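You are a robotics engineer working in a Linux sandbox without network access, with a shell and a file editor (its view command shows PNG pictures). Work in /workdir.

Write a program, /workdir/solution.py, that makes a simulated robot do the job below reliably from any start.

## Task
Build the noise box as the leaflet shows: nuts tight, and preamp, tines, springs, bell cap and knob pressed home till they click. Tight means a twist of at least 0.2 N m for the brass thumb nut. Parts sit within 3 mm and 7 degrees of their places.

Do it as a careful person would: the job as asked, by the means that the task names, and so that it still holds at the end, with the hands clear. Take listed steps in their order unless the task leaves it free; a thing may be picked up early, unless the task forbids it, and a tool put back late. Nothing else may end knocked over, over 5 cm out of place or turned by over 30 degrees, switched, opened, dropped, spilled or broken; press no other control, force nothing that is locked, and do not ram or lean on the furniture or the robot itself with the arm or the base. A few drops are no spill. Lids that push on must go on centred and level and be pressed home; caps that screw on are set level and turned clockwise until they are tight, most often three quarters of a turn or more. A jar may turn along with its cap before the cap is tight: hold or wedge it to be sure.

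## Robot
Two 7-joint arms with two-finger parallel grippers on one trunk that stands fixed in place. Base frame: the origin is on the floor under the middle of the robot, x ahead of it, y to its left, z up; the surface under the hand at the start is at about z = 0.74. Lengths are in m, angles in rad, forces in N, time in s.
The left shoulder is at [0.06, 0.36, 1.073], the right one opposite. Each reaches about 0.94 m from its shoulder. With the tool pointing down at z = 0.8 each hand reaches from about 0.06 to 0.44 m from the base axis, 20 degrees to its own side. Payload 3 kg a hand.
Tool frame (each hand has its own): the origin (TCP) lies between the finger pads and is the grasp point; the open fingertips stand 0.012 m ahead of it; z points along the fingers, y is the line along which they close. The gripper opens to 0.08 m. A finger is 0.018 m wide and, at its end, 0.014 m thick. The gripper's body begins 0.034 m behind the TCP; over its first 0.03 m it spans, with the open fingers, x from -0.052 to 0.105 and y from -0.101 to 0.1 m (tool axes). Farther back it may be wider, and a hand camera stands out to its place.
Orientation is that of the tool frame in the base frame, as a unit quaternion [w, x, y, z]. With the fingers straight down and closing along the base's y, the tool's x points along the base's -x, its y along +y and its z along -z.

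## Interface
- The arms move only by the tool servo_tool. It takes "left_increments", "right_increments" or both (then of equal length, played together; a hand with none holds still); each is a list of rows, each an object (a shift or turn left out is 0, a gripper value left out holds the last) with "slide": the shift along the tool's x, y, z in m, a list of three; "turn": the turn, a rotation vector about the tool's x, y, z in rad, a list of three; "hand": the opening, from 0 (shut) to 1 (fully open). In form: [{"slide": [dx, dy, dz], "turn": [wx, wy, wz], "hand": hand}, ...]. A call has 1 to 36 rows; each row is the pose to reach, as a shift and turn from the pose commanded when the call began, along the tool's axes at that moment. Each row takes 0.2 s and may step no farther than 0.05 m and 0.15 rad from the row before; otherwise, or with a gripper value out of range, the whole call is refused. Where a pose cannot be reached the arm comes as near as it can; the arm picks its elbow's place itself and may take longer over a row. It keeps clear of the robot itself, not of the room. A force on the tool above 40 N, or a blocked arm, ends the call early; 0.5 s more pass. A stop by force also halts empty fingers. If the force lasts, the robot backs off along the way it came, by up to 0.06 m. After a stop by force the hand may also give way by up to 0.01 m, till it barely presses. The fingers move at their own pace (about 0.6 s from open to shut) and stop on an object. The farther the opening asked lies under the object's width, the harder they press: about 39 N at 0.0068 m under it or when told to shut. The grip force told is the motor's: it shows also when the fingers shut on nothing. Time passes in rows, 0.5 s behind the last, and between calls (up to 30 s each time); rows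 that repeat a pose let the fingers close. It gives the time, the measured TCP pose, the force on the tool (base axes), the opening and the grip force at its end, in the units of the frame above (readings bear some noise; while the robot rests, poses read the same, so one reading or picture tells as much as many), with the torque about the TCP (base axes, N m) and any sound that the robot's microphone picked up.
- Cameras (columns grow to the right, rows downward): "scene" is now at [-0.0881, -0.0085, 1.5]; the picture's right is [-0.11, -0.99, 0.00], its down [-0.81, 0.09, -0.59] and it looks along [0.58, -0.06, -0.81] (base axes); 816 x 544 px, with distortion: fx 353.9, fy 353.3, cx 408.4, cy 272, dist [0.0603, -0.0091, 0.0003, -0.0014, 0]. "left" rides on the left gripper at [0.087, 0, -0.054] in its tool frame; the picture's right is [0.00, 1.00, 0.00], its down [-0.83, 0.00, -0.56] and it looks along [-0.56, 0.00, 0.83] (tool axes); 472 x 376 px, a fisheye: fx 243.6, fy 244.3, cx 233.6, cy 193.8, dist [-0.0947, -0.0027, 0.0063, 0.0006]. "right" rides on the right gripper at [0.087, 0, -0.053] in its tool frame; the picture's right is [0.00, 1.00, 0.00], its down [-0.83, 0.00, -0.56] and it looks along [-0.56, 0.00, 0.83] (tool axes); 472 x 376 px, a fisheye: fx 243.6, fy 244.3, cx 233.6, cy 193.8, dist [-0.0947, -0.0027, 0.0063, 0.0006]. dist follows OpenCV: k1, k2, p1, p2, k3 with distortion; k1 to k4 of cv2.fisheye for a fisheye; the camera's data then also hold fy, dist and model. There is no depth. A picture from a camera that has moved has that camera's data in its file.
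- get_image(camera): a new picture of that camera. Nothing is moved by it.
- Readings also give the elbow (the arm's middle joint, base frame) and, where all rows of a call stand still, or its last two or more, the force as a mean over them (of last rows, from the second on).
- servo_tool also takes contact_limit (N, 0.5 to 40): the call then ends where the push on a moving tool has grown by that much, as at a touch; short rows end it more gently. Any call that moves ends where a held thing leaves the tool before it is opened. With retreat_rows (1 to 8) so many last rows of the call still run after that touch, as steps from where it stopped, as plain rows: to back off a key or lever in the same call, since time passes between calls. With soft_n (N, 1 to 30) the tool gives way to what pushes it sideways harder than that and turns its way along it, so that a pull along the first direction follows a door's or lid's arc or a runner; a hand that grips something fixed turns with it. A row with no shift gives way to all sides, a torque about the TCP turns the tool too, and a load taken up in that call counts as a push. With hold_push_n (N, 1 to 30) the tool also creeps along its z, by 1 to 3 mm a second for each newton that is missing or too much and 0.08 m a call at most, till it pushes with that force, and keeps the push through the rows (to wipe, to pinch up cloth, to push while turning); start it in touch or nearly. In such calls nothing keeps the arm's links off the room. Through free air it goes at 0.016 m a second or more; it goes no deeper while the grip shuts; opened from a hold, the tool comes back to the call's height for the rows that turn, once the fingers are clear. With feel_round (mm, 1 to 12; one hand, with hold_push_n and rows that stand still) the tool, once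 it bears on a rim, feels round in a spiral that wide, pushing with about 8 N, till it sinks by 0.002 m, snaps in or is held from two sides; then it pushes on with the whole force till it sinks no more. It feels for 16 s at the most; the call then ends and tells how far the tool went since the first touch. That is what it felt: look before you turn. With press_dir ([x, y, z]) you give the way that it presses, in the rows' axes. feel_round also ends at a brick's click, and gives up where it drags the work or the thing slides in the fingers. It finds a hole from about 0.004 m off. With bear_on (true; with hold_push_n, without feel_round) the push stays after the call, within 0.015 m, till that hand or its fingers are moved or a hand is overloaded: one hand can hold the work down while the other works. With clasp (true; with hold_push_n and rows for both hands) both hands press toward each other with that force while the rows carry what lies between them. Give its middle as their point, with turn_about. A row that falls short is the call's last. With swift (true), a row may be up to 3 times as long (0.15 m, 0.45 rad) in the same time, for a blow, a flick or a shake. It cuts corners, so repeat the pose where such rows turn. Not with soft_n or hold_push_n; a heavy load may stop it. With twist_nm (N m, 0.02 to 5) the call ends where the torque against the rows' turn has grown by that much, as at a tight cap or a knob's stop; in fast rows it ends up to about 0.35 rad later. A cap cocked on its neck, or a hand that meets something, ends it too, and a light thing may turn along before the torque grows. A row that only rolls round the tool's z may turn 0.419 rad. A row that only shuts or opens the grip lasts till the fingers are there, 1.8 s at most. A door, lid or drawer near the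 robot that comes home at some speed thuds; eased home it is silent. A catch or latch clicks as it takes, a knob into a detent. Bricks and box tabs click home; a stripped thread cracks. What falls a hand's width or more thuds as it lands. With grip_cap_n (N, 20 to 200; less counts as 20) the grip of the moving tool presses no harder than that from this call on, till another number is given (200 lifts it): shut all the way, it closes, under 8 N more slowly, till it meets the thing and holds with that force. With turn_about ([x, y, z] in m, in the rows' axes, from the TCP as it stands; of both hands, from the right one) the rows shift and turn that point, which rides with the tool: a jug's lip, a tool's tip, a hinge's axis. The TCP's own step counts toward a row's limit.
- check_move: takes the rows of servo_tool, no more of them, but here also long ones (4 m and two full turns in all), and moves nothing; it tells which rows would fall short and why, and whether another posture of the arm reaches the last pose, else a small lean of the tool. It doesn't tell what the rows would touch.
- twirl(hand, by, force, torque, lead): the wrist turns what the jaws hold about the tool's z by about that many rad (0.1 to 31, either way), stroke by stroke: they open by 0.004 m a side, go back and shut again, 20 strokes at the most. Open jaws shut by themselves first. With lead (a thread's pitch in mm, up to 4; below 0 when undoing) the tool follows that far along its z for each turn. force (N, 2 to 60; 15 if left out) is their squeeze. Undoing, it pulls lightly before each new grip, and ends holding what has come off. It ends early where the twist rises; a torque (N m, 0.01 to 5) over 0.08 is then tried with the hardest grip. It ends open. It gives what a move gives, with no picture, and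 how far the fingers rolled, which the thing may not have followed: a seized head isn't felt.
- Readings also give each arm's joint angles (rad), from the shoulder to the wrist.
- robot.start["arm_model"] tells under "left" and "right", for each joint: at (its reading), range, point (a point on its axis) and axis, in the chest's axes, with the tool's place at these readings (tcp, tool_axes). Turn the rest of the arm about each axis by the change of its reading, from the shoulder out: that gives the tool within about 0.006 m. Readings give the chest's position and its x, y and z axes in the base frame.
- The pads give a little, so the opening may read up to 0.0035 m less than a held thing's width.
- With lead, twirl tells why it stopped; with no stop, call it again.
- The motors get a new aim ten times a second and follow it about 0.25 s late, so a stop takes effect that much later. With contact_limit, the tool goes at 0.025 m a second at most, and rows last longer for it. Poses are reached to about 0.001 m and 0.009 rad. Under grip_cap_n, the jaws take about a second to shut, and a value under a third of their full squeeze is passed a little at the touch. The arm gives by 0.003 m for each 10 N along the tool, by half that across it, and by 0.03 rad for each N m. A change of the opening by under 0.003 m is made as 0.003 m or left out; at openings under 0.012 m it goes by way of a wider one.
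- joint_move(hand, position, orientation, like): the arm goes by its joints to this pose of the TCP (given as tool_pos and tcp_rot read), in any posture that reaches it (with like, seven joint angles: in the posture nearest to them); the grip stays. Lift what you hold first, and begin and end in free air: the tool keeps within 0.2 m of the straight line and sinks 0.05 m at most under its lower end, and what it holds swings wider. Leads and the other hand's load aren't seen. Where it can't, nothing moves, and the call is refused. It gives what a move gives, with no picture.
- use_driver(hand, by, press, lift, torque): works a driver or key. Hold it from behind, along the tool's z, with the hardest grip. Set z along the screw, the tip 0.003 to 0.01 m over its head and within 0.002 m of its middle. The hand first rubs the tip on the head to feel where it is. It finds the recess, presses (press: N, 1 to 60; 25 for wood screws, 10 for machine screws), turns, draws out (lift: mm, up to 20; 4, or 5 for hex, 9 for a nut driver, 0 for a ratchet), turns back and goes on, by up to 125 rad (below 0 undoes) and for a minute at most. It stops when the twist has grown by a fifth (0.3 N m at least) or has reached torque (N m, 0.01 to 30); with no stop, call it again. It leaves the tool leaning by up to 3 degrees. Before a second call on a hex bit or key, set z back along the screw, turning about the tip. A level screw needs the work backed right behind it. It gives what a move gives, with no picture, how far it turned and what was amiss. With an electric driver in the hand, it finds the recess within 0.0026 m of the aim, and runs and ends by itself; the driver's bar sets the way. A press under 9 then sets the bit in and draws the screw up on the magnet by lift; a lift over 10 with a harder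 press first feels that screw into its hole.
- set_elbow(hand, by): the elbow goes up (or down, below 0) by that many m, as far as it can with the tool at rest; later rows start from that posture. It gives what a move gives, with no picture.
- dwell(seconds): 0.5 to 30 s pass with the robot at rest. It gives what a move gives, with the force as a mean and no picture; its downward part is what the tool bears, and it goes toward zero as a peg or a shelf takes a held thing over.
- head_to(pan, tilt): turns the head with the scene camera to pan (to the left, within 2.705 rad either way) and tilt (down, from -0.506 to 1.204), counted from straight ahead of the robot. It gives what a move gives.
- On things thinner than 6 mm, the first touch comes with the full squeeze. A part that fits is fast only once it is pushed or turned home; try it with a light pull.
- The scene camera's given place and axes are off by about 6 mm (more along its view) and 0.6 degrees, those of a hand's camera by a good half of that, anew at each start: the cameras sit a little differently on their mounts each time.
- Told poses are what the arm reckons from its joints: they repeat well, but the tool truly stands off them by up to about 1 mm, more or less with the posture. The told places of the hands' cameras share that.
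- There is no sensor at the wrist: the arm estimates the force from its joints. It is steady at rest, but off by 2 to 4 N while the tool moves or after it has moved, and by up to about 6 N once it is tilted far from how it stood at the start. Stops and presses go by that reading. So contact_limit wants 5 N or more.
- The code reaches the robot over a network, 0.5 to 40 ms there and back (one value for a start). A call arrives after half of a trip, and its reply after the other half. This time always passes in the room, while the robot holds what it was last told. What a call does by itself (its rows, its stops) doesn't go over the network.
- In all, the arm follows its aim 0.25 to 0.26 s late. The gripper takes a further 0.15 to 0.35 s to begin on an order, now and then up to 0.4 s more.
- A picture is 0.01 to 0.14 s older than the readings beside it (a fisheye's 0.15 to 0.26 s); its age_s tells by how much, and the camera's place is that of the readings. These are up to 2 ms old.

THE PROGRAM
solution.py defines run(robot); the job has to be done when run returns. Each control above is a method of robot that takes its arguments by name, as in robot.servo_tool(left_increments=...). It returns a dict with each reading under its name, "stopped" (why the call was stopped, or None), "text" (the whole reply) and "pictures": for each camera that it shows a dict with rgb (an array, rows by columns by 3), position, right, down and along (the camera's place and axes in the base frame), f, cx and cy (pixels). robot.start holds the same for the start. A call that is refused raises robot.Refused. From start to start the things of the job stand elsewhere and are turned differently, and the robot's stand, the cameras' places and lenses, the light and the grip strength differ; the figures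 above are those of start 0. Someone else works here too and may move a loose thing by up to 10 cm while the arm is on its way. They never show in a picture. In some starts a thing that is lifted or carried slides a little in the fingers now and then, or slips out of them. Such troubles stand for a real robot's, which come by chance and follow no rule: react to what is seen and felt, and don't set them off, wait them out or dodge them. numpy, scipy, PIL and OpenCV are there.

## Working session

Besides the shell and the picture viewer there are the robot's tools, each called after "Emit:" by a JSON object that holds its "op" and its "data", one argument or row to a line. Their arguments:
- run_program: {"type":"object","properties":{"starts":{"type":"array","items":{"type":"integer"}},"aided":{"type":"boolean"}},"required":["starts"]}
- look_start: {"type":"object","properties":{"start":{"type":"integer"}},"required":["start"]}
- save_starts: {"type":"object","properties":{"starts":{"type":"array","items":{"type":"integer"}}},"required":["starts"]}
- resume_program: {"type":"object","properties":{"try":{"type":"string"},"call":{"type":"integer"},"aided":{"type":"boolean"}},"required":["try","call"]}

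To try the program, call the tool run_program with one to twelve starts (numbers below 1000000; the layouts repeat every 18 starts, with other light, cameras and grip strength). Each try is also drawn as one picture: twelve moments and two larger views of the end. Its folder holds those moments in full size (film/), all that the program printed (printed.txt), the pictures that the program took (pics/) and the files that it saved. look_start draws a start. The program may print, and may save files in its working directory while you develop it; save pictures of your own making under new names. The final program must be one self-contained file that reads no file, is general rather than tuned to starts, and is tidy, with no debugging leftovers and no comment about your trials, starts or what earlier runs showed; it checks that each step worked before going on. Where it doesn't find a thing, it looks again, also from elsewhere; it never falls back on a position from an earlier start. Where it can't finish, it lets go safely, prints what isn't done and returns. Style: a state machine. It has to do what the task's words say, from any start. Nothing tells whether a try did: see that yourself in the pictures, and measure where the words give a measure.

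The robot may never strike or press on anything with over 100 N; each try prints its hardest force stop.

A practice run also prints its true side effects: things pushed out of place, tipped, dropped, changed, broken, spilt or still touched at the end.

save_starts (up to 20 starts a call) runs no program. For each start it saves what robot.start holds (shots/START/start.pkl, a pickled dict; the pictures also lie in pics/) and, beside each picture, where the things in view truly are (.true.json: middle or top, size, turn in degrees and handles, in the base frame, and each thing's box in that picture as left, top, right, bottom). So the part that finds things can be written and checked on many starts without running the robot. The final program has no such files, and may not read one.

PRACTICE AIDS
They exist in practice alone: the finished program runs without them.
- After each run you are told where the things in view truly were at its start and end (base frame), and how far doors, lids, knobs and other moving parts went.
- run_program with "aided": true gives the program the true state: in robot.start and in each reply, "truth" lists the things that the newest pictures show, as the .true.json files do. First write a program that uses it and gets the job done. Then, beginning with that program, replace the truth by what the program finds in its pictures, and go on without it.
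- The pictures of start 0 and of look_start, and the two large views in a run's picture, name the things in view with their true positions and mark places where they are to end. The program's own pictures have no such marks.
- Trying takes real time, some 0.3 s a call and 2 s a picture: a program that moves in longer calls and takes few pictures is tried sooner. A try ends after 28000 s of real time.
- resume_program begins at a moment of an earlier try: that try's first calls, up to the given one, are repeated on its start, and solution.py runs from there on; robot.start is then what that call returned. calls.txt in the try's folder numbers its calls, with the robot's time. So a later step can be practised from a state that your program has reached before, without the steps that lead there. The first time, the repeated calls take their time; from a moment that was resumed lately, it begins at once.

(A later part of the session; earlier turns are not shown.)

```bash
cd /workdir && cat dev/src/70_plan.py
```

```text
# ------------------------------------------------------------------------------------- planning

HOVER, FINGER_GAP, ROUND_THE_NUT = 0.05, 0.011, 0.035


@dataclass
class Grips:
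    """Ways to hold a part that differ only by a shift: tool poses in its frame, and their costs."""

    kind: Kind
    tools: np.ndarray
    costs: np.ndarray
    width: float

    def set_down_costs(self):
        return np.array([set_down_pitch(self.kind, held)[1] for held in inverse(self.tools)])


@dataclass
class Grasp:
    """How an arm is to take a part; relay if it has to be set down and taken again."""

    cost: float
    arm: Arm
    tool: np.ndarray
    q: np.ndarray
    width: float
    relay: bool


@functools.cache
def grips_of(kind):
    families = []
    for hold in kind.holds:
        height, aside = grid(span(hold.low - 8, hold.high + 8, 2), [0, -3.5, 3.5, -6.5, 6.5, -9, 9, -10.4])
        line = MM * np.outer(np.arange(hold.low + 0.5, hold.high), Z)
        hand = PALM + finger_solids((hold.width + 5) * MM, (hold.width + 5) * MM)
        near = kind.shape.hull[np.abs(kind.shape.hull[:, 0]) < 0.07]
        for frame, pitch in itertools.product(hold.frames, hold.pitches):
            tools = shift(MM * np.stack([aside, 0 * aside, height], 1)) @ tool_down(0.0, pitch * DEG)
            x, _, z = np.moveaxis(apply(inverse(tools), line), -1, 0) / MM
            on_pad = (np.abs(x) < 8) & (z > -7) & (z < 11.5)
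            length = on_pad.sum(1)
            costs = (hold.cost + 0.07 * (min(len(line), 16) - length).clip(0) + 0.02 * np.abs(aside)
                     + 0.03 * np.abs((x * on_pad).sum(1)) / length.clip(1) + 0.003 * np.abs(z.mean(1) - 3))
            tools, costs = frame @ tools[length >= 6], costs[length >= 6]
            points = apply(inverse(tools), near)
            clear = np.max([solid.depth(points).max(1) for solid in hand], 0) < -2 * MM
            if clear.any():
                families.append(Grips(kind, tools[clear], costs[clear], hold.width * MM))
    return families


def spun(kind, T, step=15):
    """Poses that are as good as the given one."""
    return T @ turn(Z, np.arange(0, 360, step) * DEG) if kind.round else T[None]


def lean_cost(tools):
    return 0.35 * ((math.pi - tilt(tools)) / (30 * DEG)) ** 2


def set_down_pitch(kind, held):
    """The pitch of the tool at which a held part is best let go on flat ground, and its cost."""
    pitches = np.arange(-55, 56, 2.5) * DEG
    tools = tool_down(0.0, pitches)
    floor = apply(tools @ held, kind.shape.tips)[..., 2].min(1)
    fingers = apply(tools, MM * np.array([[-9, 0, 12], [9, 0, 12]]))[..., 2].min(1)
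    clear = np.minimum(fingers - 2.5 * MM, (tools[:, 2, :3] @ PALM_POINTS.T).min(1) - 5 * MM) > floor
    lean = tilt(tools @ held) / DEG
    costs = np.select([lean <= kind.tipping, np.abs(lean - 92) < 20], [lean / 50, 6 + np.abs(lean - 90) / 40], 10 + lean / 50)
    costs = np.where(clear, costs + 0.5 * lean_cost(tools), np.inf)
    return pitches[costs.argmin()], costs.min()


def plan_grasp(part, seat, arms, world):
    """The best way to take a part; where it is hemmed in, askew, for the fingers to turn it as they shut."""
    terrain = world.terrain(without=part)
    for skews in ([0], [-9, 9], [-18, 18]):
        starts = shift(part.centre) @ turn(Z, np.array(skews) * DEG) @ shift(-part.centre) @ part.pose
        grasps = [best_grasp(part.kind, start, None if any(skews) else seat, arms, terrain) for start in starts]
        if any(grasps):
            return min(filter(None, grasps), key=lambda grasp: grasp.cost)
    return None


def best_grasp(kind, start, seat, arms, terrain):
    """The best way to take a part so that it can go to its seat, if any, or be set down on the way."""
    if kind.round:
        x, y, _ = (Z if tilt(start) > 3 * DEG else terrain.mat[:3, 0]) @ start[:3, :3]
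        start = start @ turn(Z, math.atan2(y, x))
    detour, options = 2.2 if tilt(start) > 30 * DEG else 7.0, []
    for grips, step in itertools.product(grips_of(kind), (15, 3) if kind.round else (360,)):
        starts = spun(kind, start, step)
        starts = starts[tilt(starts @ grips.tools[0]) > 120 * DEG]
        if len(starts):
            bound = grips.costs.min() + lean_cost(starts @ grips.tools[0]).min() + 1.2 * (step == 3)
            direct = np.inf if seat is None else lean_cost(seat @ grips.tools[0])
            options.append((bound + direct + 3 * (direct > 0.4), grips, starts, False))
            options.append((bound + detour, grips, starts, True))
    best = Grasp(18.0, None, None, None, 0.0, False)
    for bound, grips, starts, relay in sorted(options, key=lambda option: option[0]):
        if bound > best.cost - 0.25:
            break
        spare = best.cost - bound + grips.costs.min() - grips.costs
        if relay:
            afters = [grips.set_down_costs + detour] * len(arms)
            spare = spare - grips.set_down_costs
        takes = reach_costs(starts, grips, spare, arms, terrain)
        if not relay:
            spare = np.where(np.min([costs.min(1) for costs, _ in takes], 0) < np.inf, spare, 0)
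            afters = [costs.min(1) + 3 * (lean_cost(seat @ grips.tools) > 0.4)
                      for costs, _ in reach_costs(spun(kind, seat, 20), grips, spare, arms, terrain)]
        for arm, (costs, q), after in zip(arms, takes, afters):
            costs = costs + (grips.costs + after)[:, None]
            grip, spin = np.unravel_index(costs.argmin(), costs.shape)
            if costs.min() < best.cost:
                best = Grasp(costs.min(), arm, starts[spin] @ grips.tools[grip], q[spin], grips.width, relay)
    return best if best.arm else None


def reach_costs(poses, grips, spare, arms, terrain):
    """For each arm, the cost of the grips with some to spare at every pose, and a posture for each pose."""
    tools, costs = poses @ grips.tools[:, None], np.full((len(spare), len(poses)), np.inf)
    wanted = tools[spare > 0].reshape(-1, 4, 4)
    costs[spare > 0] = (terrain.crowding(wanted, grips.width, grips.width + FINGER_GAP)
                        + lean_cost(wanted)).reshape(-1, len(poses))
    free = np.flatnonzero(costs.min(0) < np.inf)
    results = []
    for arm in arms:
        q, strain = np.zeros((len(poses), 7)), np.full(len(poses), np.inf)
        if len(free):
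            q[free], strain[free] = arm.postures(tools[costs[:, free].argmin(0), free], terrain, HOVER)
        results.append((costs + strain, q))
    return results


def plan_set_down(kind, held, width, arm, world):
    """A tool pose and posture that put a held part on an open patch of the mat."""
    terrain = world.terrain()
    x, y = grid(span(-0.34, 0.34, 0.03), span(-0.11, 0.11, 0.03))
    spots = apply(world.mat, np.stack([x, y, 0 * x], 1))
    costs = 0.7 * gap(spots, place(arm.tool)) + sum(
        penalty * (terrain.above(spots, margin) < -MM) for margin, penalty in ((24, 9), (40, 1), (56, 0.5), (80, 0.3)))
    spots, costs = spots[np.argsort(costs)[:40]], np.sort(costs)[:40]
    tools = tool_down(np.arange(12) * 30 * DEG, set_down_pitch(kind, held)[0])
    tips = apply(tools @ held, kind.shape.tips)
    foot = tips.mean(1) * [1, 1, 0] + np.outer(tips[..., 2].min(1), Z)
    tools = (shift(spots[:, None] - foot) @ tools).reshape(-1, 4, 4)
    costs = np.repeat(costs, 12) + terrain.crowding(tools, width, width + FINGER_GAP)
    costs += 9 * (terrain.above(apply(tools @ held, kind.shape.tips), 10).min(1) < -MM)
    if tilt(tools[0] @ held) > 60 * DEG:
        costs += righting_costs(tools @ held @ shift(kind.shape.centre), width, (arm, arm.other), terrain)
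    return arm.best_posture(tools, costs + DICE.random(len(costs)) / 10, terrain, HOVER)


def righting_costs(frames, width, arms, terrain):
    """How hard it will be to take a part that lies at each frame aslant, so as to stand it up."""
    tools = shift(place(frames) + 10 * MM * Z) @ tool_down(heading(frames @ turn(Y, -90 * DEG)), 50 * DEG)
    strain = np.min([arm.postures(tools, terrain, HOVER)[1] for arm in arms], 0)
    return np.minimum(terrain.crowding(tools, width, width + FINGER_GAP) + strain, 6)


def plan_sweep(nut, arms, world):
    """An arm, its tool pose and posture over a nut, and how far it can turn the nut in one stroke."""
    terrain, options = world.terrain(without=nut), []
    for arm, height in itertools.product(arms, (16, 20)):
        tools = shift([*nut.pose[:2, 3], world.host.pose[2, 3] + height * MM]) @ tool_down(np.arange(12) * 30 * DEG)
        cost, tool, q = arm.best_posture(tools, np.zeros(12), terrain, HOVER)
        sense = arm.kinematics.roll_sense
        wrist = np.arange(arm.kinematics.low[6] + 0.2, arm.kinematics.high[6] - 0.2, 0.1)[::sense]
        turned = tool @ turn(Z, sense * (wrist - q[6]))
        postures = np.hstack([np.tile(q[:6], (len(wrist), 1)), wrist[:, None]])
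        clear = terrain.crowding(turned, 0.025, ROUND_THE_NUT) < np.inf
        clear &= arm.room(postures, terrain, arm.other.parking) > 0
        for is_clear, run in itertools.groupby(range(len(wrist)), clear.__getitem__):
            run = list(run)[1:-1]
            if is_clear and len(run) > 4 and cost < np.inf:
                sweep = min(abs(wrist[run[-1]] - wrist[run[0]]), 4.9)
                options.append((cost + 2 / sweep + 0.1 * height, arm, turned[run[0]], postures[run[0]], sweep))
    if not options:
        raise Trouble("no room to turn the nut")
    return min(options, key=lambda option: option[0])[1:]


def viewpoints(target, radius, terrain, earlier):
    """Tool poses for a close look at a point from a side that earlier views lack, with costs."""
    yaw, pitch, distance = grid(np.arange(12) * 30 * DEG, np.array([-20, 0, 18, 34]) * DEG, [0.16, 0.2, 0.26])
    sight = np.array([-0.5, 0, 0.866])
    tools = shift(target) @ tool_down(yaw, pitch) @ shift(-EYE - np.outer(distance + 0.6 * radius, sight))
    eyes = place(tools @ shift(EYE))
    costs = 4 * distance + 0.4 * np.abs(pitch - 5 * DEG) + 2.0 * ~terrain.in_sight(eyes, target, radius + 6 * MM)
    for view in earlier:
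        apart = np.arccos(np.clip(unit(eyes - target) @ unit(place(view.pose) - target), -1, 1))
        costs += 1.5 * np.maximum(1 - apart / (50 * DEG), 0)
    return tools, costs


def aslant(tool, distance, shoulder):
    """A tool pose, and others that lean toward the shoulder but aim at the same point, with costs."""
    toward = unit((shoulder - place(tool)) * [1, 1, 0])
    lean, rise = grid(np.arange(0, 36, 7) * DEG, [0, 0.02, 0.04])
    places = place(tool) + np.outer((distance + rise) * np.tan(lean), toward) + np.outer(rise, Z)
    return shift(places) @ turn(np.cross(Z, toward), lean) @ shift(-place(tool)) @ tool, 3 * lean + 8 * rise


def overhead(point):
    """Tool poses with the camera at a point and looking nearly straight down, with costs."""
    yaw, pitch, rise = grid(np.array([0, -20, 20, -45, 45, -90, 90, 180]) * DEG, np.array([15, 25, 34]) * DEG,
                            [0, 0.04, 0.08])
    tools = shift(point + np.outer(rise, Z)) @ tool_down(yaw, pitch) @ shift(-EYE)
    costs = 0.2 * np.abs(np.sin(yaw / 2)) + np.abs(pitch - 25 * DEG) + 8 * rise
    return tools, costs
```

```bash
cd /workdir && cat dev/src/80_build.py
```

```text
# -------------------------------------------------------------------------------- state machine

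@dataclass
class Job:
    """One part to fit: where it sits on its host, in millimetres, and how it goes on.

    It first meets the host entry over its seat, and is in its hole once it is lower than inside.
    """

    kind: Kind
    host: Kind
    seat: tuple
    entry: float
    inside: float
    clicks: bool = False


THREAD = 6.0
JOBS = [Job(BATTERY, CASE, (*BATTERY_FRAME, FLOOR), 5, 2.5),
        Job(PREAMP, CASE, (*PREAMP_FRAME, FLOOR), 5, 4, clicks=True),
        Job(PUCK, CASE, (*PUCK_FRAME, FLOOR), 5, 2.5),
        Job(BOARD, CASE, (0, 0, DECK), 22, 19),
        *[Job(NUT, CASE, (*STUDS[k], DECK + THREAD), 11, 7) for k in (0, 3, 2, 1)],
        *[Job(SPRING, BOARD, (*peg, 2), 9.5, 7, clicks=True) for peg in PEGS],
        *[Job(tine, BOARD, (*hole, 3.5), 14.5, 11, clicks=True) for tine, hole in zip(TINE, HOLES)],
        Job(BELL, BOARD, (*POST, 10), 13, 9),
        Job(KNOB, BOARD, (*SHAFT, 1), 10, 7.5, clicks=True),
        Job(CAP, BOARD, (*POST, 28), 9, 6.5, clicks=True)]


class State(Enum):
    SURVEY = auto()
    FIND_BOX = auto()
    CHOOSE = auto()
    SEARCH = auto()
    LOCATE = auto()
    PICK = auto()
    CARRY = auto()
    SET_DOWN = auto()
    ALIGN = auto()
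    INSERT = auto()
    VERIFY = auto()
    TIGHTEN = auto()
    RECOVER = auto()
    FINISH = auto()
    DONE = auto()


class Builder:
    """The state machine. Each state is the method of its name, which returns the next state."""

    PATIENCE, TIME_LIMIT = 14, 3600
    STATIONS = [(-0.42, -0.11), (-0.42, 0.09), (-0.21, 0.09), (-0.21, -0.11), (0.0, -0.11),
                (0.0, 0.09), (0.21, 0.09), (0.42, 0.09), (0.42, -0.11), (0.21, -0.11)]

    def __init__(self, robot):
        self.robot = robot
        self.arms = left, right = Arm(robot, "left"), Arm(robot, "right")
        left.other, right.other = right, left
        self.arm, self.world, self.jobs = left, None, list(JOBS)
        self.part = self.origin = self.held = self.width = None
        self.surveyed, self.box_lost, self.setbacks, self.misses = False, False, 0, 0
        self.last_seen, self.turned, self.shunned, self.mirages = None, 0.0, [], []

    def run(self):
        state = State.SURVEY
        while state is not State.DONE:
            try:
                state = getattr(self, state.name.lower())()
            except (Trouble, self.robot.Refused) as trouble:
                print(f"{self.job.kind.name}, {state.name.lower()}: {trouble}")
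                state, self.setbacks = State.RECOVER, self.setbacks + 1
            late = max(arm.clock for arm in self.arms) > self.TIME_LIMIT
            if (self.setbacks > self.PATIENCE or late) and state is not State.DONE:
                state = State.FINISH

    @property
    def job(self):
        return self.jobs[0]

    @property
    def seat(self):
        host = next(body for body in self.world.assembly if body.kind is self.job.host)
        return host.pose @ shift(MM * np.array(self.job.seat))

    @property
    def height_left(self):
        """How far the held part is over its seat."""
        return (self.arm.tool @ self.held)[2, 3] - self.seat[2, 3]

    def visit(self, tools, costs, arms=None):
        """Takes a picture from the best of some tool poses, or returns None if none is in reach."""
        terrain = self.world.terrain()
        costs = np.where(terrain.above(apply(tools, HAND_HULL), 24).min(1) > 0.02, costs, np.inf)
        options = [(*arm.best_posture(tools, costs, terrain), arm) for arm in arms or self.arms]
        cost, _, q, arm = min(options, key=lambda option: option[0])
        if cost == np.inf:
            return None
        self.arm = arm
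        arm.travel(q, terrain)
        return arm.look()

    def look_down(self, x, y, arms=None, height=0.28):
        return self.visit(*overhead(place(self.world.mat @ shift([x, y, height]))), arms)

    def track(self, view, carried=()):
        self.box_lost = self.world.track([view], carried) < IN_SIGHT
        if self.box_lost:
            raise Trouble("the box is not where it was")

    def look_closely(self, body, earlier=()):
        """Two more pictures of a body, from different sides."""
        views, terrain = list(earlier), self.world.terrain()
        for _ in range(2):
            views.append(self.visit(*viewpoints(body.centre, body.shape.radius, terrain, views)))
            if views[-1] is None:
                raise Trouble("no way to look at it")
        return views[-2:]

    # ---- finding things

    def survey(self):
        self.world, views = World(self.find_mat()), []
        for arm, stations in zip(self.arms, (self.STATIONS[:5], self.STATIONS[:4:-1])):
            seen = [view for view in (self.look_down(x, y, [arm]) for x, y in stations) if view]
            views += seen + self.calibrate_camera(arm, seen)
        self.world.explore(views)
        self.surveyed, self.setbacks = True, 0
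        return State.CHOOSE

    def find_mat(self):
        picture = self.robot.start["pictures"]["scene"]
        for pan, tilt_down in ((0.0, 0.95), (-0.35, 0.95), (0.35, 0.95), (0.0, 0.7), (0.0, 1.15)):
            level = along(Z, TABLE + MAT_THICKNESS)
            mat = Chart([View(picture, Mount())], level, (0.1, 1.0), (-0.9, 0.7)).mat()
            if mat is not None:
                return mat
            self.robot.head_to(pan=pan, tilt=tilt_down)
            picture = self.robot.get_image(camera="scene")["pictures"]["scene"]
        raise Trouble("the mat is not in sight")

    def calibrate_camera(self, arm, seen):
        """Looks at the case with the hand turned various ways, to learn how the camera sits."""
        case = self.world.case
        self.world.find_box(best_views(place(self.world.mat), seen, [], 2))
        views, over = best_views(case.centre, seen, [], 1), shift(place(case.pose) + 0.165 * Z)
        for yaw, pitch in ((0, 0), (0.7, 0), (1.5, 0), (-0.7, 0), (-1.5, 0), (0, 0.45), (0, -0.25)):
            tool = along(X, 0.12 * pitch) @ over @ tool_down(yaw, pitch)
            views.append(self.visit(*aslant(tool, 0.15, arm.kinematics.shoulder), [arm]))
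        views = [view for view in views if view]
        for guess in (case.pose, case.pose @ CASE.twin):
            case.pose, arm.mount.offset = guess, np.zeros(6)
            if len(views) > 4 and calibrate(case, views) > 0.55:
                return views[1:]
        raise Trouble(f"the {arm.side} camera does not agree with itself")

    def find_box(self):
        """Looks for the box from above after it has been lost from sight."""
        arms = self.arms if self.held is None else [self.arm]
        views = [view for view in (self.look_down(x, 0.0, arms, 0.36) for x in (-0.1, 0.1)) if view]
        if views:
            self.world.find_box(views)
            self.box_lost = self.world.track(views) < IN_SIGHT
        if self.box_lost:
            raise Trouble("the box is not in sight")
        return State.RECOVER

    def choose(self):
        """Picks out the part for the next job: the one farthest back that has given no trouble."""
        if not self.jobs:
            return State.FINISH
        parts = [body for body in self.world.loose if body.kind is self.job.kind]
        if not parts or self.last_seen is not None and self.world.missing(self.job.kind):
            return State.SEARCH
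        self.part = min(parts, key=lambda body: self.shunned.count(body) - body.centre @ self.world.mat[:3, 1])
        return State.LOCATE

    def search(self):
        """Looks all over the bench for a part, beginning where it was last seen."""
        world, kind, views = self.world, self.job.kind, []
        stations = self.STATIONS + DICE.uniform(-0.04, 0.04, (len(self.STATIONS), 2))
        if self.last_seen is not None:
            last = apply(inverse(world.mat), self.last_seen[None])[0, :2]
            stations = [last + [0.03, 0], last - [0.05, 0.04], *stations[np.argsort(gap(stations, last))]]
        self.last_seen = None
        for x, y in stations:
            view = self.look_down(x, y)
            if view is not None:
                views.append(view)
                world.track([view])
                if len(views) > 1 and self.spot(views[-4:], LIKELY):
                    return State.CHOOSE
        if self.spot(views, PLAUSIBLE):
            return State.CHOOSE
        self.mirages, self.setbacks = [], self.setbacks + 3
        raise Trouble("it is nowhere in sight")

    def spot(self, views, least):
        """Whether the views show a missing part for the job, apart from what last proved not to be one."""
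        world, known = self.world, len(self.world.loose)
        world.find([self.job.kind], views, world.ground(), self.mirages[-4:] + world.lookalikes(), least)
        return len(world.loose) > known

    def locate(self):
        """Measures the part from close by, and checks that its neighbours are where they were."""
        world, part, views = self.world, self.part, []
        self.last_seen = part.centre
        for _ in range(2 + (self.shunned.count(part) > 1)):
            views += self.look_closely(part, views)
            finder = Finder(part.kind, world.ground(), views, world.bodies_but(part))
            found, merit = finder.locate(place(part.pose @ along(Z, part.kind.height * MM)), [part.pose])
            if merit < 0.9 or merit > LIKELY and self.shunned.count(part) < 2:
                break
        if merit < PLAUSIBLE or merit < LIKELY and self.shunned.count(part) > 2:
            world.loose.remove(part)
            self.mirages.append(part)
            self.spot(views, LIKELY)
            raise Trouble("it is not where it was")
        part.pose = found.pose
        world.review(part, views)
        return State.PICK

    # ---- handling things

    def pick(self):
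        world, part = self.world, self.part
        self.shunned.append(part)
        grasp = plan_grasp(part, self.seat, self.arms, world)
        if grasp is None:
            raise Trouble("no way to take it")
        arm = self.arm = grasp.arm
        terrain, held = world.terrain(), inverse(grasp.tool) @ part.pose
        if part.kind is BOARD and self.hover_over_seat(held, grasp.width):  # the board will hide the case
            self.track(arm.look())
        self.hover(grasp.tool, grasp.q, terrain, opening=grasp.width + FINGER_GAP)
        level = tilt(part.pose) < DEG
        spread = leeway([1.5, 1.5, 0.15 if level else 0.4], [0.05, 0.05, 0.01 if part.kind.round else 1] if level else 1.5)
        seen = Body(part.shape, part.pose)
        if refine(seen, [arm.look()], spread, shift(part.centre), world.bodies_but(part), (4, 3, 2, 1.5)) < 0.22:
            raise Trouble("it has moved")
        part.pose = seen.pose
        tool = part.pose @ inverse(held)
        arm.go(along(Z, 0.03) @ tool)
        arm.go(tool, step=5 * MM, contact_limit=9)
        arm.grip(0.0, grip_cap_n=200)
        if not -4.5 < (arm.opening - grasp.width) / MM < 2 + 4 * grasp.relay or arm.opening < 2 * MM:
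            arm.grip(grasp.width + FINGER_GAP)
            raise Trouble("the fingers missed it")
        self.take(held, grasp.width)
        arm.rise(0.03, step=0.01)
        self.check_hold()
        if part.kind is BOARD:
            world.clutter.append(world.footprint(part))
        self.setbacks += grasp.relay
        return State.SET_DOWN if grasp.relay else State.CARRY

    def hover(self, tool, q, terrain, height=HOVER, opening=None):
        """Brings the tool over a pose that a posture near q reaches."""
        goal = along(Z, height) @ tool
        self.arm.travel(self.arm.kinematics.solve(goal[None], q[None], False, 10)[0][0], terrain)
        if opening is not None:
            self.arm.grip(opening)

    def take(self, held, width):
        self.world.loose.remove(self.part)
        self.origin, self.held, self.width, self.misses = self.part.pose, held, width, 0
        self.arm.load, self.arm.clicked = apply(held, self.part.shape.tips), False

    def let_go(self):
        """Opens the fingers and draws them clear; the part counts as loose where it was left."""
        self.part.pose = self.arm.tool @ self.held
        self.arm.grip(self.width + FINGER_GAP - 2 * MM)
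        self.held, self.arm.load = None, self.arm.load[:0]
        self.world.loose.append(self.part)
        self.arm.rise(HOVER, step=0.012)

    def check_hold(self):
        self.last_seen = place(self.arm.tool)
        if self.arm.opening < max(self.width - 6 * MM, 2 * MM):
            self.held, self.arm.load = None, self.arm.load[:0]
            raise Trouble("it slipped out of the fingers")

    def hover_over_seat(self, held, width):
        """Brings the hand to where a part so held would hang over its seat; tells if it can get there."""
        terrain, tools = self.world.terrain(), spun(self.job.kind, self.seat, 10) @ inverse(held)
        costs = terrain.crowding(tools, width, width + FINGER_GAP - 2 * MM)
        cost, tool, q = self.arm.best_posture(tools, costs, terrain, HOVER)
        if cost < np.inf:
            self.hover(tool, q, terrain, (self.job.entry + 12) * MM)
        return cost < np.inf

    def carry(self):
        self.check_hold()
        return State.ALIGN if self.hover_over_seat(self.held, self.width) else State.SET_DOWN

    def set_down(self):
        """Puts the part on an open patch, or back on its battens or into its rack."""
        self.check_hold()
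        kind, terrain = self.job.kind, self.world.terrain()
        if kind.raised[1] and tilt(self.origin) < 45 * DEG:
            tools = self.origin[None] @ inverse(self.held)
            cost, tool, q = self.arm.best_posture(tools, np.zeros(1), terrain, HOVER)
        else:
            cost, tool, q = plan_set_down(kind, self.held, self.width, self.arm, self.world)
        if cost == np.inf:
            raise Trouble("no place to set it down")
        self.hover(tool, q, terrain, 0.025)
        self.check_hold()
        self.arm.lower(0.027)
        self.let_go()
        return State.LOCATE

    # ---- fitting things

    def sight(self, touching=False):
        """Measures the host, and the part in the fingers, in one picture."""
        arm, view = self.arm, self.arm.look()
        self.check_hold()
        self.part.pose = arm.tool @ self.held
        if self.job.kind is not BOARD:
            self.track(view, [self.part])
        fit_in_hand(self.part, view, touching)
        self.held = inverse(arm.tool) @ self.part.pose

    def tool_over_seat(self, height):
        seat = self.seat
        if self.job.kind.round:
            seat = seat @ turn(Z, heading(inverse(seat) @ self.arm.tool @ self.held))
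        return along(Z, height * MM) @ seat @ inverse(self.held)

    def align(self):
        for _ in range(3):
            self.sight()
            off = gap(place(self.arm.tool @ self.held)[:2], place(self.seat)[:2])
            if off < 1.5 * MM and tilt(self.arm.tool @ self.held) < 2 * DEG:
                break
            self.arm.go(self.tool_over_seat(self.job.entry + 12), step=0.01)
        return State.INSERT

    def insert(self):
        arm, job = self.arm, self.job
        for step in (4 * MM, 2 * MM):
            arm.go(self.tool_over_seat(job.entry + 3), step=step)
        arm.lower(self.height_left + 3 * MM)
        if self.height_left > job.inside * MM and self.misses % 2 and job.kind is not BELL:
            arm.press(10, feel_round=2.5)
        if self.height_left < job.inside * MM:
            for force in (22, 30, 30) if job.clicks else (14,):
                if not arm.clicked and (job.clicks or self.height_left > 1.5 * MM):
                    arm.press(force)
        self.check_hold()
        if arm.clicked if job.clicks else self.height_left < 2.5 * MM:
            self.let_go()
            return State.VERIFY
        self.misses += 1
        touching = self.height_left > job.inside * MM
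        if touching:
            self.held = inverse(arm.tool) @ along(Z, job.entry * MM - self.height_left) @ arm.tool @ self.held
            self.sight(touching=True)
        arm.rise((job.entry + 3) * MM - self.height_left, step=3 * MM)
        if self.misses < 4:
            if not touching:
                self.sight()
            return State.INSERT
        raise Trouble("it does not go in")

    def verify(self):
        """Checks that the part sits in its place now that it is let go."""
        if not self.arm.clicked and not self.sits(0.0):
            raise Trouble("it does not sit in its place")
        self.part.pose = self.seat
        self.world.loose.remove(self.part)
        self.world.fitted.append(self.part)
        return State.TIGHTEN if self.job.kind is NUT else self.next_job()

    def sits(self, depth):
        """Whether pictures show the part on its seat, or by depth under it."""
        views = [self.arm.look()]
        for _ in range(2):
            self.world.track(views)
            seat = self.seat @ along(Z, -depth)
            body = Body(self.part.shape, seat)
            share = refine(body, views, leeway([0.7, 0.7, 3], [2, 2, 1]), others=self.world.bodies_but(self.part))
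            off = inverse(seat) @ body.pose
            if share > 0.4 and gap(place(off), 0) < 2.2 * MM and tilt(off) < 5 * DEG:
                return True
            views = self.look_closely(body)
        return False

    def tighten(self):
        """Turns a nut till the fingers slip on it, feels twice that it resists, and ends on a full twist."""
        arm, tool, q, sweep = plan_sweep(self.part, self.arms, self.world)
        self.arm, thread = arm, THREAD * math.tau + 0.8
        self.hover(tool, q, self.world.terrain(), opening=ROUND_THE_NUT)
        self.track(arm.look())
        arm.go(pose(tool[:3, :3], [*self.seat[:2, 3], tool[2, 3]]), step=5 * MM, contact_limit=9)
        start, resisted, tight = arm.rolled, 0, False
        for _ in range(math.ceil(max(thread - self.turned, 0) / sweep) + 14):
            tight = resisted == 2
            feel = {"step": 0.1, "twist_nm": 0.25} if self.turned > thread and not tight else {}
            arm.roll(min(sweep, max(thread - self.turned, 0.9)), 0.0, grip_cap_n=34, **feel)
            if arm.opening < 0.02:
                raise Trouble("the fingers missed the nut")
            if tight:
                break
            self.turned += arm.rolled - start
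            resisted = resisted + 1 if "torque grew" in arm.stopped else 0
            arm.roll(start - arm.rolled, ROUND_THE_NUT)
        arm.grip(ROUND_THE_NUT)
        arm.rise(HOVER, step=0.012)
        if not tight or not self.sits(THREAD * MM):
            raise Trouble("the nut is not tight")
        self.part.pose = self.seat @ along(Z, -THREAD * MM)
        return self.next_job()

    def next_job(self):
        self.jobs.pop(0)
        self.part = self.last_seen = None
        self.setbacks, self.turned, self.shunned, self.mirages = 0, 0.0, [], []
        return State.CHOOSE

    # ---- getting out of trouble

    def recover(self):
        if self.held is not None:
            self.check_hold()
        elif self.arm.opening < 0.03:
            self.arm.grip(self.arm.opening + FINGER_GAP)
        if self.arm.tool[2, 3] < TABLE + 0.2:
            self.arm.back_out()
        if not self.surveyed:
            return State.SURVEY
        if self.box_lost:
            return State.FIND_BOX
        if self.held is not None:
            return State.SET_DOWN if self.misses >= 4 and self.job.kind.tipping > 0 else State.CARRY
        return State.TIGHTEN if self.part in self.world.fitted else State.CHOOSE

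    def finish(self):
        """Puts down what is still held, takes the hands clear and tells what is not done."""
        steps = [self.set_down] * (self.held is not None)
        steps += [lambda arm=arm: arm.park(self.world.terrain()) for arm in self.arms if self.world]
        for step in steps:
            try:
                step()
            except (Trouble, self.robot.Refused) as trouble:
                print(f"finishing: {trouble}")
        print("Not done: " + ", ".join(job.kind.name for job in self.jobs) if self.jobs else "The noise box is built.")
        return State.DONE


def run(robot):
    Builder(robot).run()
```

```bash
cd /workdir && cat dev/log.py dev/skip.py dev/short.py dev/build.sh dev/lib.py dev/ed.py dev/fake.py
```

```text
# ---- development logging
import pickle as _pk, time as _tm, traceback as _tb, resource as _rs
_LOG = open("log.txt", "w", buffering=1); _SNAP = []; _S = {"n": 0, "clock": 0.0, "B": None, "state": "", "truth": []}
_print = print
def _say(*a):
    _LOG.write("%4d %6.0f %s\n" % (_S["n"], _S["clock"], " ".join(str(x) for x in a)))
def print(*a):
    _say("!!", *a)
def _f(v, d=1): return "(" + ",".join(("%." + str(d) + "f") % x for x in np.ravel(v)) + ")"
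class _Proxy:
    def __init__(s, r): s.r, s.start, s.Refused = r, r.start, r.Refused
    def __getattr__(s, name):
        def call(**kw):
            _S["n"] += 1
            if _S["clock"] > Builder.TIME_LIMIT + 200 or _S["n"] > 3000: raise RuntimeError("watchdog")
            rep = getattr(s.r, name)(**kw)
            _S["clock"] = rep.get("clock", _S["clock"])
            if rep.get("truth"): _S["truth"] = rep["truth"]
            side = kw.get("hand") or ("left" if "left_increments" in kw else "right" if "right_increments" in kw else None)
            opts = {k: v for k, v in kw.items() if k in ("hold_push_n", "feel_round", "contact_limit", "twist_nm", "torque")}
            if side and (rep.get("stopped") or rep.get("heard") or "hold_push_n" in opts or any("out of reach" in k for k in rep)):
                _say("     .", name, side, opts, "z%.4f" % rep[side + "_tool_pos"][2], "F" + _f(rep[side + "_contact_force"], 0), "o%.1f" % (1e3 * rep[side + "_opening"]),
                     str(rep.get("stopped") or "")[:70], rep.get("heard") or "", [k for k in rep if "out of reach" in k] or "")
            return rep
        return call
def _world():
    W = _S["B"].world
    if W is None: return None
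    return dict(mat=W.mat, case=W.case and W.case.pose, leaflet=W.leaflet and W.leaflet.pose, loose=[(b.kind.name, b.pose) for b in W.loose], fitted=[(b.kind.name, b.pose) for b in W.fitted],
                mounts={a.side: a.mount.offset for a in _S["B"].arms}, gains={a.side: a.mount.gain for a in _S["B"].arms})
def _dump():
    W = _S["B"].world
    _pk.dump(dict(snaps=_SNAP, clutter=W and W.clutter, start={k: v for k, v in _S["B"].robot.start.items() if k != "pictures"}), open("snap.pkl", "wb"))
def _err(body):
    key = body.kind.name.split()[-1] if body.kind not in TINE else body.kind.name
    T = [t for t in _S["truth"] if key in t["name"] and body.kind is not CAP]
    if not T: return ""
    t = min(T, key=lambda t: gap(t["centre"], body.centre))
    return "err" + _f((body.centre - t["centre"]) * 1e3) + " t%.0f/%.0f" % (tilt(body.pose) / DEG, t["tilt"])
def _at(body):
    return body.kind.name + _f(apply(inverse(_S["B"].world.mat), body.centre[None])[0] * 1e3, 0) + "t%.0f" % (tilt(body.pose) / DEG)
def _wrap(owner, name, after):
    old = owner[name] if isinstance(owner, dict) else getattr(owner, name)
    def new(*a, **k):
        r = old(*a, **k); after(r, *a, **k); return r
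    owner.__setitem__(name, new) if isinstance(owner, dict) else setattr(owner, name, new)
def _looked(view, arm):
    B = _S["B"]; view.n = _S["n"]
    _SNAP.append(dict(n=_S["n"], side=arm.side, tool=arm.tool, q=arm.q, opening=arm.opening, state=_S["state"], job=JOBS.index(B.job), world=_world(), held=B.held, width=B.width,
                      part=B.part and B.part.pose, truth=_S["truth"]))
_wrap(Arm, "look", _looked)
def _located(r, finder, seed, hints=()):
    if _S["state"] == "LOCATE": _say("    locate", _at(r[0]), "m%.2f" % r[1], _err(r[0]), "v", [v.n for v in finder.views])
_wrap(Finder, "locate", _located)
def _planned(g, part, *a):
    _say("    grasp", None if g is None else "%s c%.1f w%.0f lean %.0f/%.0f at%s %s" % (g.arm.side, g.cost, g.width * 1e3, 180 - tilt(g.tool) / DEG, 180 - tilt(inverse(part.pose) @ g.tool) / DEG,
         _f(place(inverse(part.pose) @ g.tool) * 1e3, 0), "RELAY" * g.relay))
_wrap(globals(), "plan_grasp", _planned)
_wrap(globals(), "plan_sweep", lambda r, *a: _say("    sweep", r[0].side, "%.1f" % r[3]))
_wrap(globals(), "calibrate", lambda r, case, views: _say("    calib %.2f" % r, _f(place(case.pose) * 1e3), _f(views[0].mount.offset * ([1e3] * 3 + [1 / DEG] * 3)), len(views)))
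def _delta(name, owner, get, label):
    old = owner[name] if isinstance(owner, dict) else getattr(owner, name)
    def new(*a, **k):
        body = get(*a); before = body.pose.copy(); c = body.centre; r = old(*a, **k)
        if label != "refine" or _S["state"] in ("PICK", "VERIFY", "TIGHTEN") and body.shape not in (CASE.shape, BOARD.shape) or body.shape is BOARD.shape and _S["B"].job.kind is BOARD and _S["state"] in ("PICK", "VERIFY"):
            _say("    " + label, _f(r, 2), "d" + _f((body.centre - c) * 1e3), "r" + _f(rotation_vector(body.pose[:3, :3] @ before[:3, :3].T) / DEG), _err(body) if body.kind and label != "track" else "")
        return r
    owner.__setitem__(name, new) if isinstance(owner, dict) else setattr(owner, name, new)
_delta("track", World, lambda W, *a: W.case, "track")
_delta("fit_in_hand", globals(), lambda part, *a: part, "in hand")
_delta("refine", globals(), lambda body, *a: body, "refine")
def _depth(label):
    def after(r, arm, *a, **k):
        B = _S["B"]
        if B.held is not None and _S["state"] == "INSERT":
            _say("    " + label, "%.3g" % a[0], k or "", "left %.1f" % (B.height_left * 1e3), "off" + _f((place(arm.tool @ B.held) - place(B.seat))[:2] * 1e3), "CLICK" * arm.clicked)
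    return after
_wrap(Arm, "lower", _depth("lower")); _wrap(Arm, "press", _depth("press"))
def _state(name):
    old = getattr(Builder, name.lower())
    def new(B):
        _S["state"] = name; cpu = _tm.process_time()
        if name in ("CHOOSE",) and B.jobs: _say("== %d %s" % (JOBS.index(B.job), B.job.kind.name)); _dump()
        elif name != "CHOOSE": _say("  " + name)
        try:
            r = old(B)
        except (Trouble, B.robot.Refused) as e:
            _S.setdefault("troubles", []).append("%d%s" % (JOBS.index(B.job), name[:3].lower()))
            if globals().get("DEV_SKIP") and B.setbacks >= DEV_SKIP and B.held is None and B.surveyed and len(B.jobs) > 1 and B.job.kind is not BOARD:
                print("SKIP", B.job.kind.name, e); _S.setdefault("skipped", []).append(B.job.kind.name); B.next_job(); B.setbacks = -1
            raise
        if name == "TIGHTEN": _say("    nuts", [(t["centre"][2], t["yaw"]) for t in _S["truth"] if "nut" in t["name"] and t["centre"][2] > 0.79])
        if name == "VERIFY" and r is State.TIGHTEN: _say("    nuts", [(t["centre"][2], t["yaw"]) for t in _S["truth"] if "nut" in t["name"] and t["centre"][2] > 0.79])
        if name == "SURVEY":
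            for b in B.world.loose: _say("    seen", _at(b))
            _say("    missing", [k.name for k in LOOSE if B.world.missing(k)])
        return r
    setattr(Builder, name.lower(), new)
for _st in State:
    if _st is not State.DONE: _state(_st.name)
def run(robot):
    B = _S["B"] = Builder(_Proxy(robot)); _say("cwd", __import__("os").getcwd())
    if "DEV_JOBS" in globals(): B.jobs = [JOBS[k] for k in DEV_JOBS]
    try:
        B.run()
    except Exception:
        _say(_tb.format_exc()); _print(_tb.format_exc()[-400:])
    _dump()
    _print("left %d skipped %s troubles %s cpu %.0f mem %d" % (len(B.jobs), _S.get("skipped"), " ".join(_S.get("troubles", []))[:200], _tm.process_time(), _rs.getrusage(0).ru_maxrss // 1024))
DEV_SKIP = 4
Builder.TIME_LIMIT = 1900
DEV_SKIP = 2
DEV_JOBS = [3, 4, 5, *range(11, 20)]
Builder.TIME_LIMIT = 1250
#!/bin/bash
# usage: dev/build.sh [extra files]  -> solution.py
cd /workdir; cat dev/src/*.py "$@" > solution.py
# loads the program's sources as a module for offline work
import sys,types,glob,pickle,os
def load(extra=()):
    m=types.ModuleType('sol'); sys.modules['sol']=m
    for f in sorted(glob.glob('/workdir/dev/src/*.py'))+list(extra):
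        exec(compile(open(f).read(),f,'exec'),m.__dict__)
    return m
sol=load(); globals().update({k:v for k,v in sol.__dict__.items() if not k.startswith('__')})
np.set_printoptions(precision=3,suppress=True,linewidth=170)
def logs(run): return pickle.load(open(f'/workdir/runs/{run}/log.pkl','rb'))
def start(n): return pickle.load(open(f'/workdir/shots/{n%18}/start.pkl','rb'))
def save(name,rgb): cv2.imwrite('/workdir/tmp/'+name,np.ascontiguousarray(np.clip(rgb,0,255).astype(np.uint8)[...,::-1]))
def tile(ims,c,name):
    ims=list(ims); h=max(i.shape[0] for i in ims); w=max(i.shape[1] for i in ims)
    ims=[np.pad(i,((0,h-i.shape[0]),(0,w-i.shape[1]),(0,0))) for i in ims]
    while len(ims)%c: ims.append(ims[0]*0)
    save(name,np.vstack([np.hstack(ims[k:k+c]) for k in range(0,len(ims),c)]))
def big(im,f): return cv2.resize(np.ascontiguousarray(im),None,fx=f,fy=f,interpolation=cv2.INTER_CUBIC)
RUNS={s:f'013_start{s}' for s in range(108,117)}; RUNS.update({s:f'014_start{s}' for s in [*range(117,126),131]})
def overlay(view,bodies,f=2,others=(),box=None):
    im=big(np.clip(view.image,0,255).astype(np.uint8),f).copy()
    for b in bodies:
        p,a,s=edge_samples(b,view,others)
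        if len(p):
            for u,v in (view.project(apply(b.pose,p))+0.5)*f-0.5: cv2.circle(im,(int(round(u*16)),int(round(v*16))),14,(255,0,255),-1,cv2.LINE_AA,4)
    if box is not None:
        c,r=box; u,v=(view.project(c[None])[0]*f).astype(int); im=np.pad(im,((r,r),(r,r),(0,0))); u=np.clip(u,0,im.shape[1]-2*r); v=np.clip(v,0,im.shape[0]-2*r); im=im[v:v+2*r,u:u+2*r]
    return im[::-1,::-1]
def views_of(L,mounts,tag=None,side=None):
    return [View(l['picture'],mounts[l['side']],l['tool'],l['opening']) for l in L if l['side']!='scene' and (tag is None or l['tag'] in tag) and (side is None or l['side']==side)]
def mounts_of(s):
    cal=pickle.load(open('/workdir/tmp/cal.pkl','rb')); M={k:Mount() for k in ('left','right')}
    for k in M: T=cal[s][0][k]; M[k].offset=np.r_[T[:3,3],rotation_vector(T[:3,:3])] if T.ndim==2 else T
    return M,cal[s][1][1]
def truth_of(L):
    d={}
    for l in L:
        for t in l.get('truth') or []: d[(t['name'],tuple(t['centre']))]=t
    return list(d.values())
def closeups(L,M):
    # (truth entry, views) for each close-up pair
    T=sorted(L[-1]['truth'] if L[-1]['tag']=='start' else truth_of(L),key=lambda t:t['centre'][1]); out=[]; i=0
    C=[l for l in L if l['tag'] not in ('survey','calib','leaflet','parked','start')]
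    while i+1<len(C):
        a,b=C[i],C[i+1]
        if a['tag']==b['tag'] and abs(gap(place(a['tool']),place(b['tool']))-0.13)<0.015 and np.abs(a['tool'][:3,:3]-b['tool'][:3,:3]).max()<0.03:
            V=views_of([a,b],M); ray=V[0].told[:3,2]; mid=(place(V[0].told)+place(V[1].told))/2
            t=min((t for t in T if t['name']==a['tag']),key=lambda t:-unit(np.array(t['centre'])-mid)@ray); out.append((t,V)); i+=2
        else: i+=1
    return out
KINDS={'teal microphone puck':'puck','block battery':'battery','soundboard':'board','copper bell':'bell','green preamp block':'preamp','brass thumb nut':'nut','coil spring':'spring','red tine':'red','yellow tine':'yellow','orange tine':'orange','green tine':'green'}
KIND={k.name:k for k in LOOSE}
def world_of(s):
    d=pickle.load(open(f'/workdir/tmp/world{s}.pkl','rb')); W=World(d['mat']); W.bench=Terrain.bench(d['mat'],True); W.case=Body(CASE.shape,d['case'],CASE); W.leaflet=Body(LEAFLET,d['leaflet'])
    W.clutter=d['clutter']; W.loose=[Body(KIND[n].shape,T,KIND[n]) for n,T in d['loose']]; M={k:Mount() for k in ('left','right')}
    for k in M: M[k].offset=d['mounts'][k]
    return W,M
import json
class Try:
    def __init__(s,name):
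        s.dir=glob.glob(f'/workdir/runs/*{name}')[-1] if not os.path.isdir(f'/workdir/runs/{name}') else f'/workdir/runs/{name}'
        s.dir=sorted(glob.glob(f'/workdir/runs/*{name}'))[-1]; d=pickle.load(open(s.dir+'/snap.pkl','rb')); s.snaps={x['n']:x for x in d['snaps']}; s.clutter=d['clutter'] or []; s.start=d['start']
        s.M={k:Mount() for k in ('left','right')}; last=d['snaps'][-1]['world']
        F=sorted((f for f in glob.glob(s.dir+'/pics/*.png') if not f.endswith('scene.png') and '/000_' not in f),key=lambda f:int(os.path.basename(f).split('_')[0])); s.files={}; i=0
        for n,x in s.snaps.items():
            j=next((j for j in range(i,min(i+6,len(F))) if gap(json.load(open(F[j][:-3]+'json'))['position'],place(x['tool']@shift(EYE)))<0.0035),None)
            if j is not None: s.files[n]=F[j]; i=j+1
        for k in s.M: s.M[k].offset=last['mounts'][k]; s.M[k].gain=last['gains'][k]
    def view(s,n):
        x=s.snaps[n]; f=s.files[n]
        p=json.load(open(f[:-3]+'json')); p['rgb']=cv2.imread(f)[...,::-1]; s.M[x['side']].gain=x['world']['gains'][x['side']]; v=View(p,s.M[x['side']],x['tool'],x['opening']); v.n=n; return v
    def world(s,n):
        d=s.snaps[n]['world']; W=World(d['mat']); W.bench=Terrain.bench(d['mat'],d['leaflet'] is not None); W.clutter=list(s.clutter) if d['leaflet'] is not None else []
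        if d['case'] is not None: W.case=Body(CASE.shape,d['case'],CASE)
        if d['leaflet'] is not None: W.leaflet=Body(LEAFLET,d['leaflet'])
        W.loose=[Body(KIND[k].shape,T,KIND[k]) for k,T in d['loose']]; W.fitted=[Body(KIND[k].shape,T,KIND[k]) for k,T in d['fitted']]; return W
    def held(s,n):
        x=s.snaps[n]; k=JOBS[x['job']].kind
        return None if x['held'] is None else Body(k.shape,x['tool']@x['held'],k)
    def draw(s,n,f=1.3,box=None):
        W=s.world(n); h=s.held(n); B=W.bodies+[h]*(h is not None); im=np.ascontiguousarray(overlay(s.view(n),B,f,B,box)); cv2.putText(im,str(n),(3,14),0,.5,(255,255,0)); return im
SRC={0:108,1:'019_start253',2:'019_start254',3:'019_start255',4:112,5:'019_start257',6:114,7:'019_start259',8:'018_start242',9:'018_start243',10:'018_start244',11:'019_start263',12:'019_start264',13:'019_start265',14:'017_start230',15:123,16:124,17:125}
def survey_of(s):
    if isinstance(s,int):
        W,M=world_of(s); return W,views_of(logs(RUNS[s]),M,('survey',)),M
    t=Try(s); first=min(n for n,x in t.snaps.items() if x['state']!='SURVEY'); V=[t.view(n) for n,x in t.snaps.items() if x['state']=='SURVEY' and n in t.files]
    return t.world(first),[v for v in V if place(v.pose)[2]>0.749+0.265],t.M
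def onmat(W,p): return (apply(inverse(W.mat),np.array(p)[None])[0]*1e3).round().astype(int).tolist()
def sub(f,a,b,n=1):
    f='/workdir/dev/src/'+[x for x in __import__('os').listdir('/workdir/dev/src') if x.startswith(f)][0]
    s=open(f).read(); assert s.count(a)>=1,(f,a); open(f,'w').write(s.replace(a,b,n))
def between(f,a,b,new):
    f='/workdir/dev/src/'+[x for x in __import__('os').listdir('/workdir/dev/src') if x.startswith(f)][0]
    s=open(f).read(); i=s.index(a); j=s.index(b,i) if b else len(s); open(f,'w').write(s[:i]+new+s[j:])
# stand-in for the robot with perfect perception: catches coding errors before a real try
import os,sys; os.makedirs('/tmp/fake',exist_ok=True); os.chdir('/tmp/fake'); sys.path.insert(0,'/workdir/dev')
from lib import *
import lib,time
S=lib.load(['/workdir/dev/log.py','/workdir/dev/skip.py']); globals().update({k:v for k,v in S.__dict__.items() if not k.startswith('_') and k not in('print','run')})
class Fake:
    class Refused(Exception): pass
    def __init__(s,n): s.start=start(n); s.state=dict(s.start); s.K={k:Kinematics(s.start,k) for k in ('left','right')}; s.turned=0
    def put(s,side,q,**kw):
        T=s.K[side].forward(np.array([q]))[0][0]; x,y,z,w=Rotation.from_matrix(T[:3,:3]).as_quat()
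        s.state.update({side+'_tool_pos':list(T[:3,3]),side+'_tcp_rot':[w,x,y,z],side+'_joint angles':list(q),'stopped':None}); return dict(s.state,**kw)
    def joint_move(s,hand,position,orientation,like): return s.put(hand,like)
    def dwell(s,seconds): return dict(s.state)
    def twirl(s,hand,**kw): s.turned=0; return dict(s.state,stopped='the twist at the wrist rose to the torque asked for')
    def get_image(s,camera): return dict(pictures={camera:s.start['pictures'][camera]})
    def servo_tool(s,**kw):
        side='left' if 'left_increments' in kw else 'right'; rows=kw[side+'_increments']; r=rows[-1]; q=np.array([s.state[side+'_joint angles']]); B=S._S['B']
        assert 1<=len(rows)<=36; P=np.array([[0]*6]+[[*x.get('slide',[0,0,0]),*x.get('turn',[0,0,0])] for x in rows]); D=np.diff(P,axis=0)
        assert gap(D[:,:3],0).max()<=.05 and (gap(D[:,3:],0).max()<=.15 or (np.abs(D[:,:5]).max()==0 and np.abs(D[:,5]).max()<=.419)),D
        r=dict(r,hand=rows[0]['hand']) if 'hand' in rows[0] else r
        if 'hand' in r: s.state[side+'_opening']=r['hand']*0.08 or (0.024 if S._S['state']=='TIGHTEN' else S._S['w']-.001)
        if 'turn' in r and 'slide' not in r:
            q[0,6]+=r['turn'][2]*s.K[side].roll_sense; assert s.K[side].low[6]<q[0,6]<s.K[side].high[6]; s.turned+=max(r['turn'][2],0); return s.put(side,q[0],stopped='the torque grew' if S._S['B'].turned>37 and 'twist_nm' in kw else None)
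        T=s.K[side].forward(q)[0]@pose(rotation(r.get('turn',[0,0,0])),r.get('slide',[0,0,0])); q,ok=s.K[side].solve(T,q,False)
        if not ok[0]: S._say('UNREACHABLE')
        return s.put(side,q[0],heard='snap' if 'hold_push_n' in kw else None)
n=int(sys.argv[1]); d=pickle.load(open(f'/workdir/tmp/world{n}.pkl','rb')); KIND={k.name:k for k in LOOSE}
Builder.find_mat=lambda B:d['mat']
World.find_box=lambda W,v:W.move_box(d['case'])
def explore(W,v): W.bench=Terrain.bench(d['mat'],True); W.leaflet=Body(LEAFLET,d['leaflet']); W.clutter=d['clutter']; W.loose=[Body(KIND[k].shape,T,KIND[k]) for k,T in d['loose']]
World.explore=explore; S.calibrate=lambda *a:1.0; S.refine=lambda *a,**k:1.0; S.fit_in_hand=lambda *a:None; World.review=lambda *a:None; World.find=lambda *a:None
Finder.locate=lambda F,seed,hints=():(Body(F.shape,hints[0],F.kind),2.0)
S._wrap(S.__dict__,'plan_grasp',lambda g,*a:S._S.update(w=g and g.width))
S.run(Fake(n))
```

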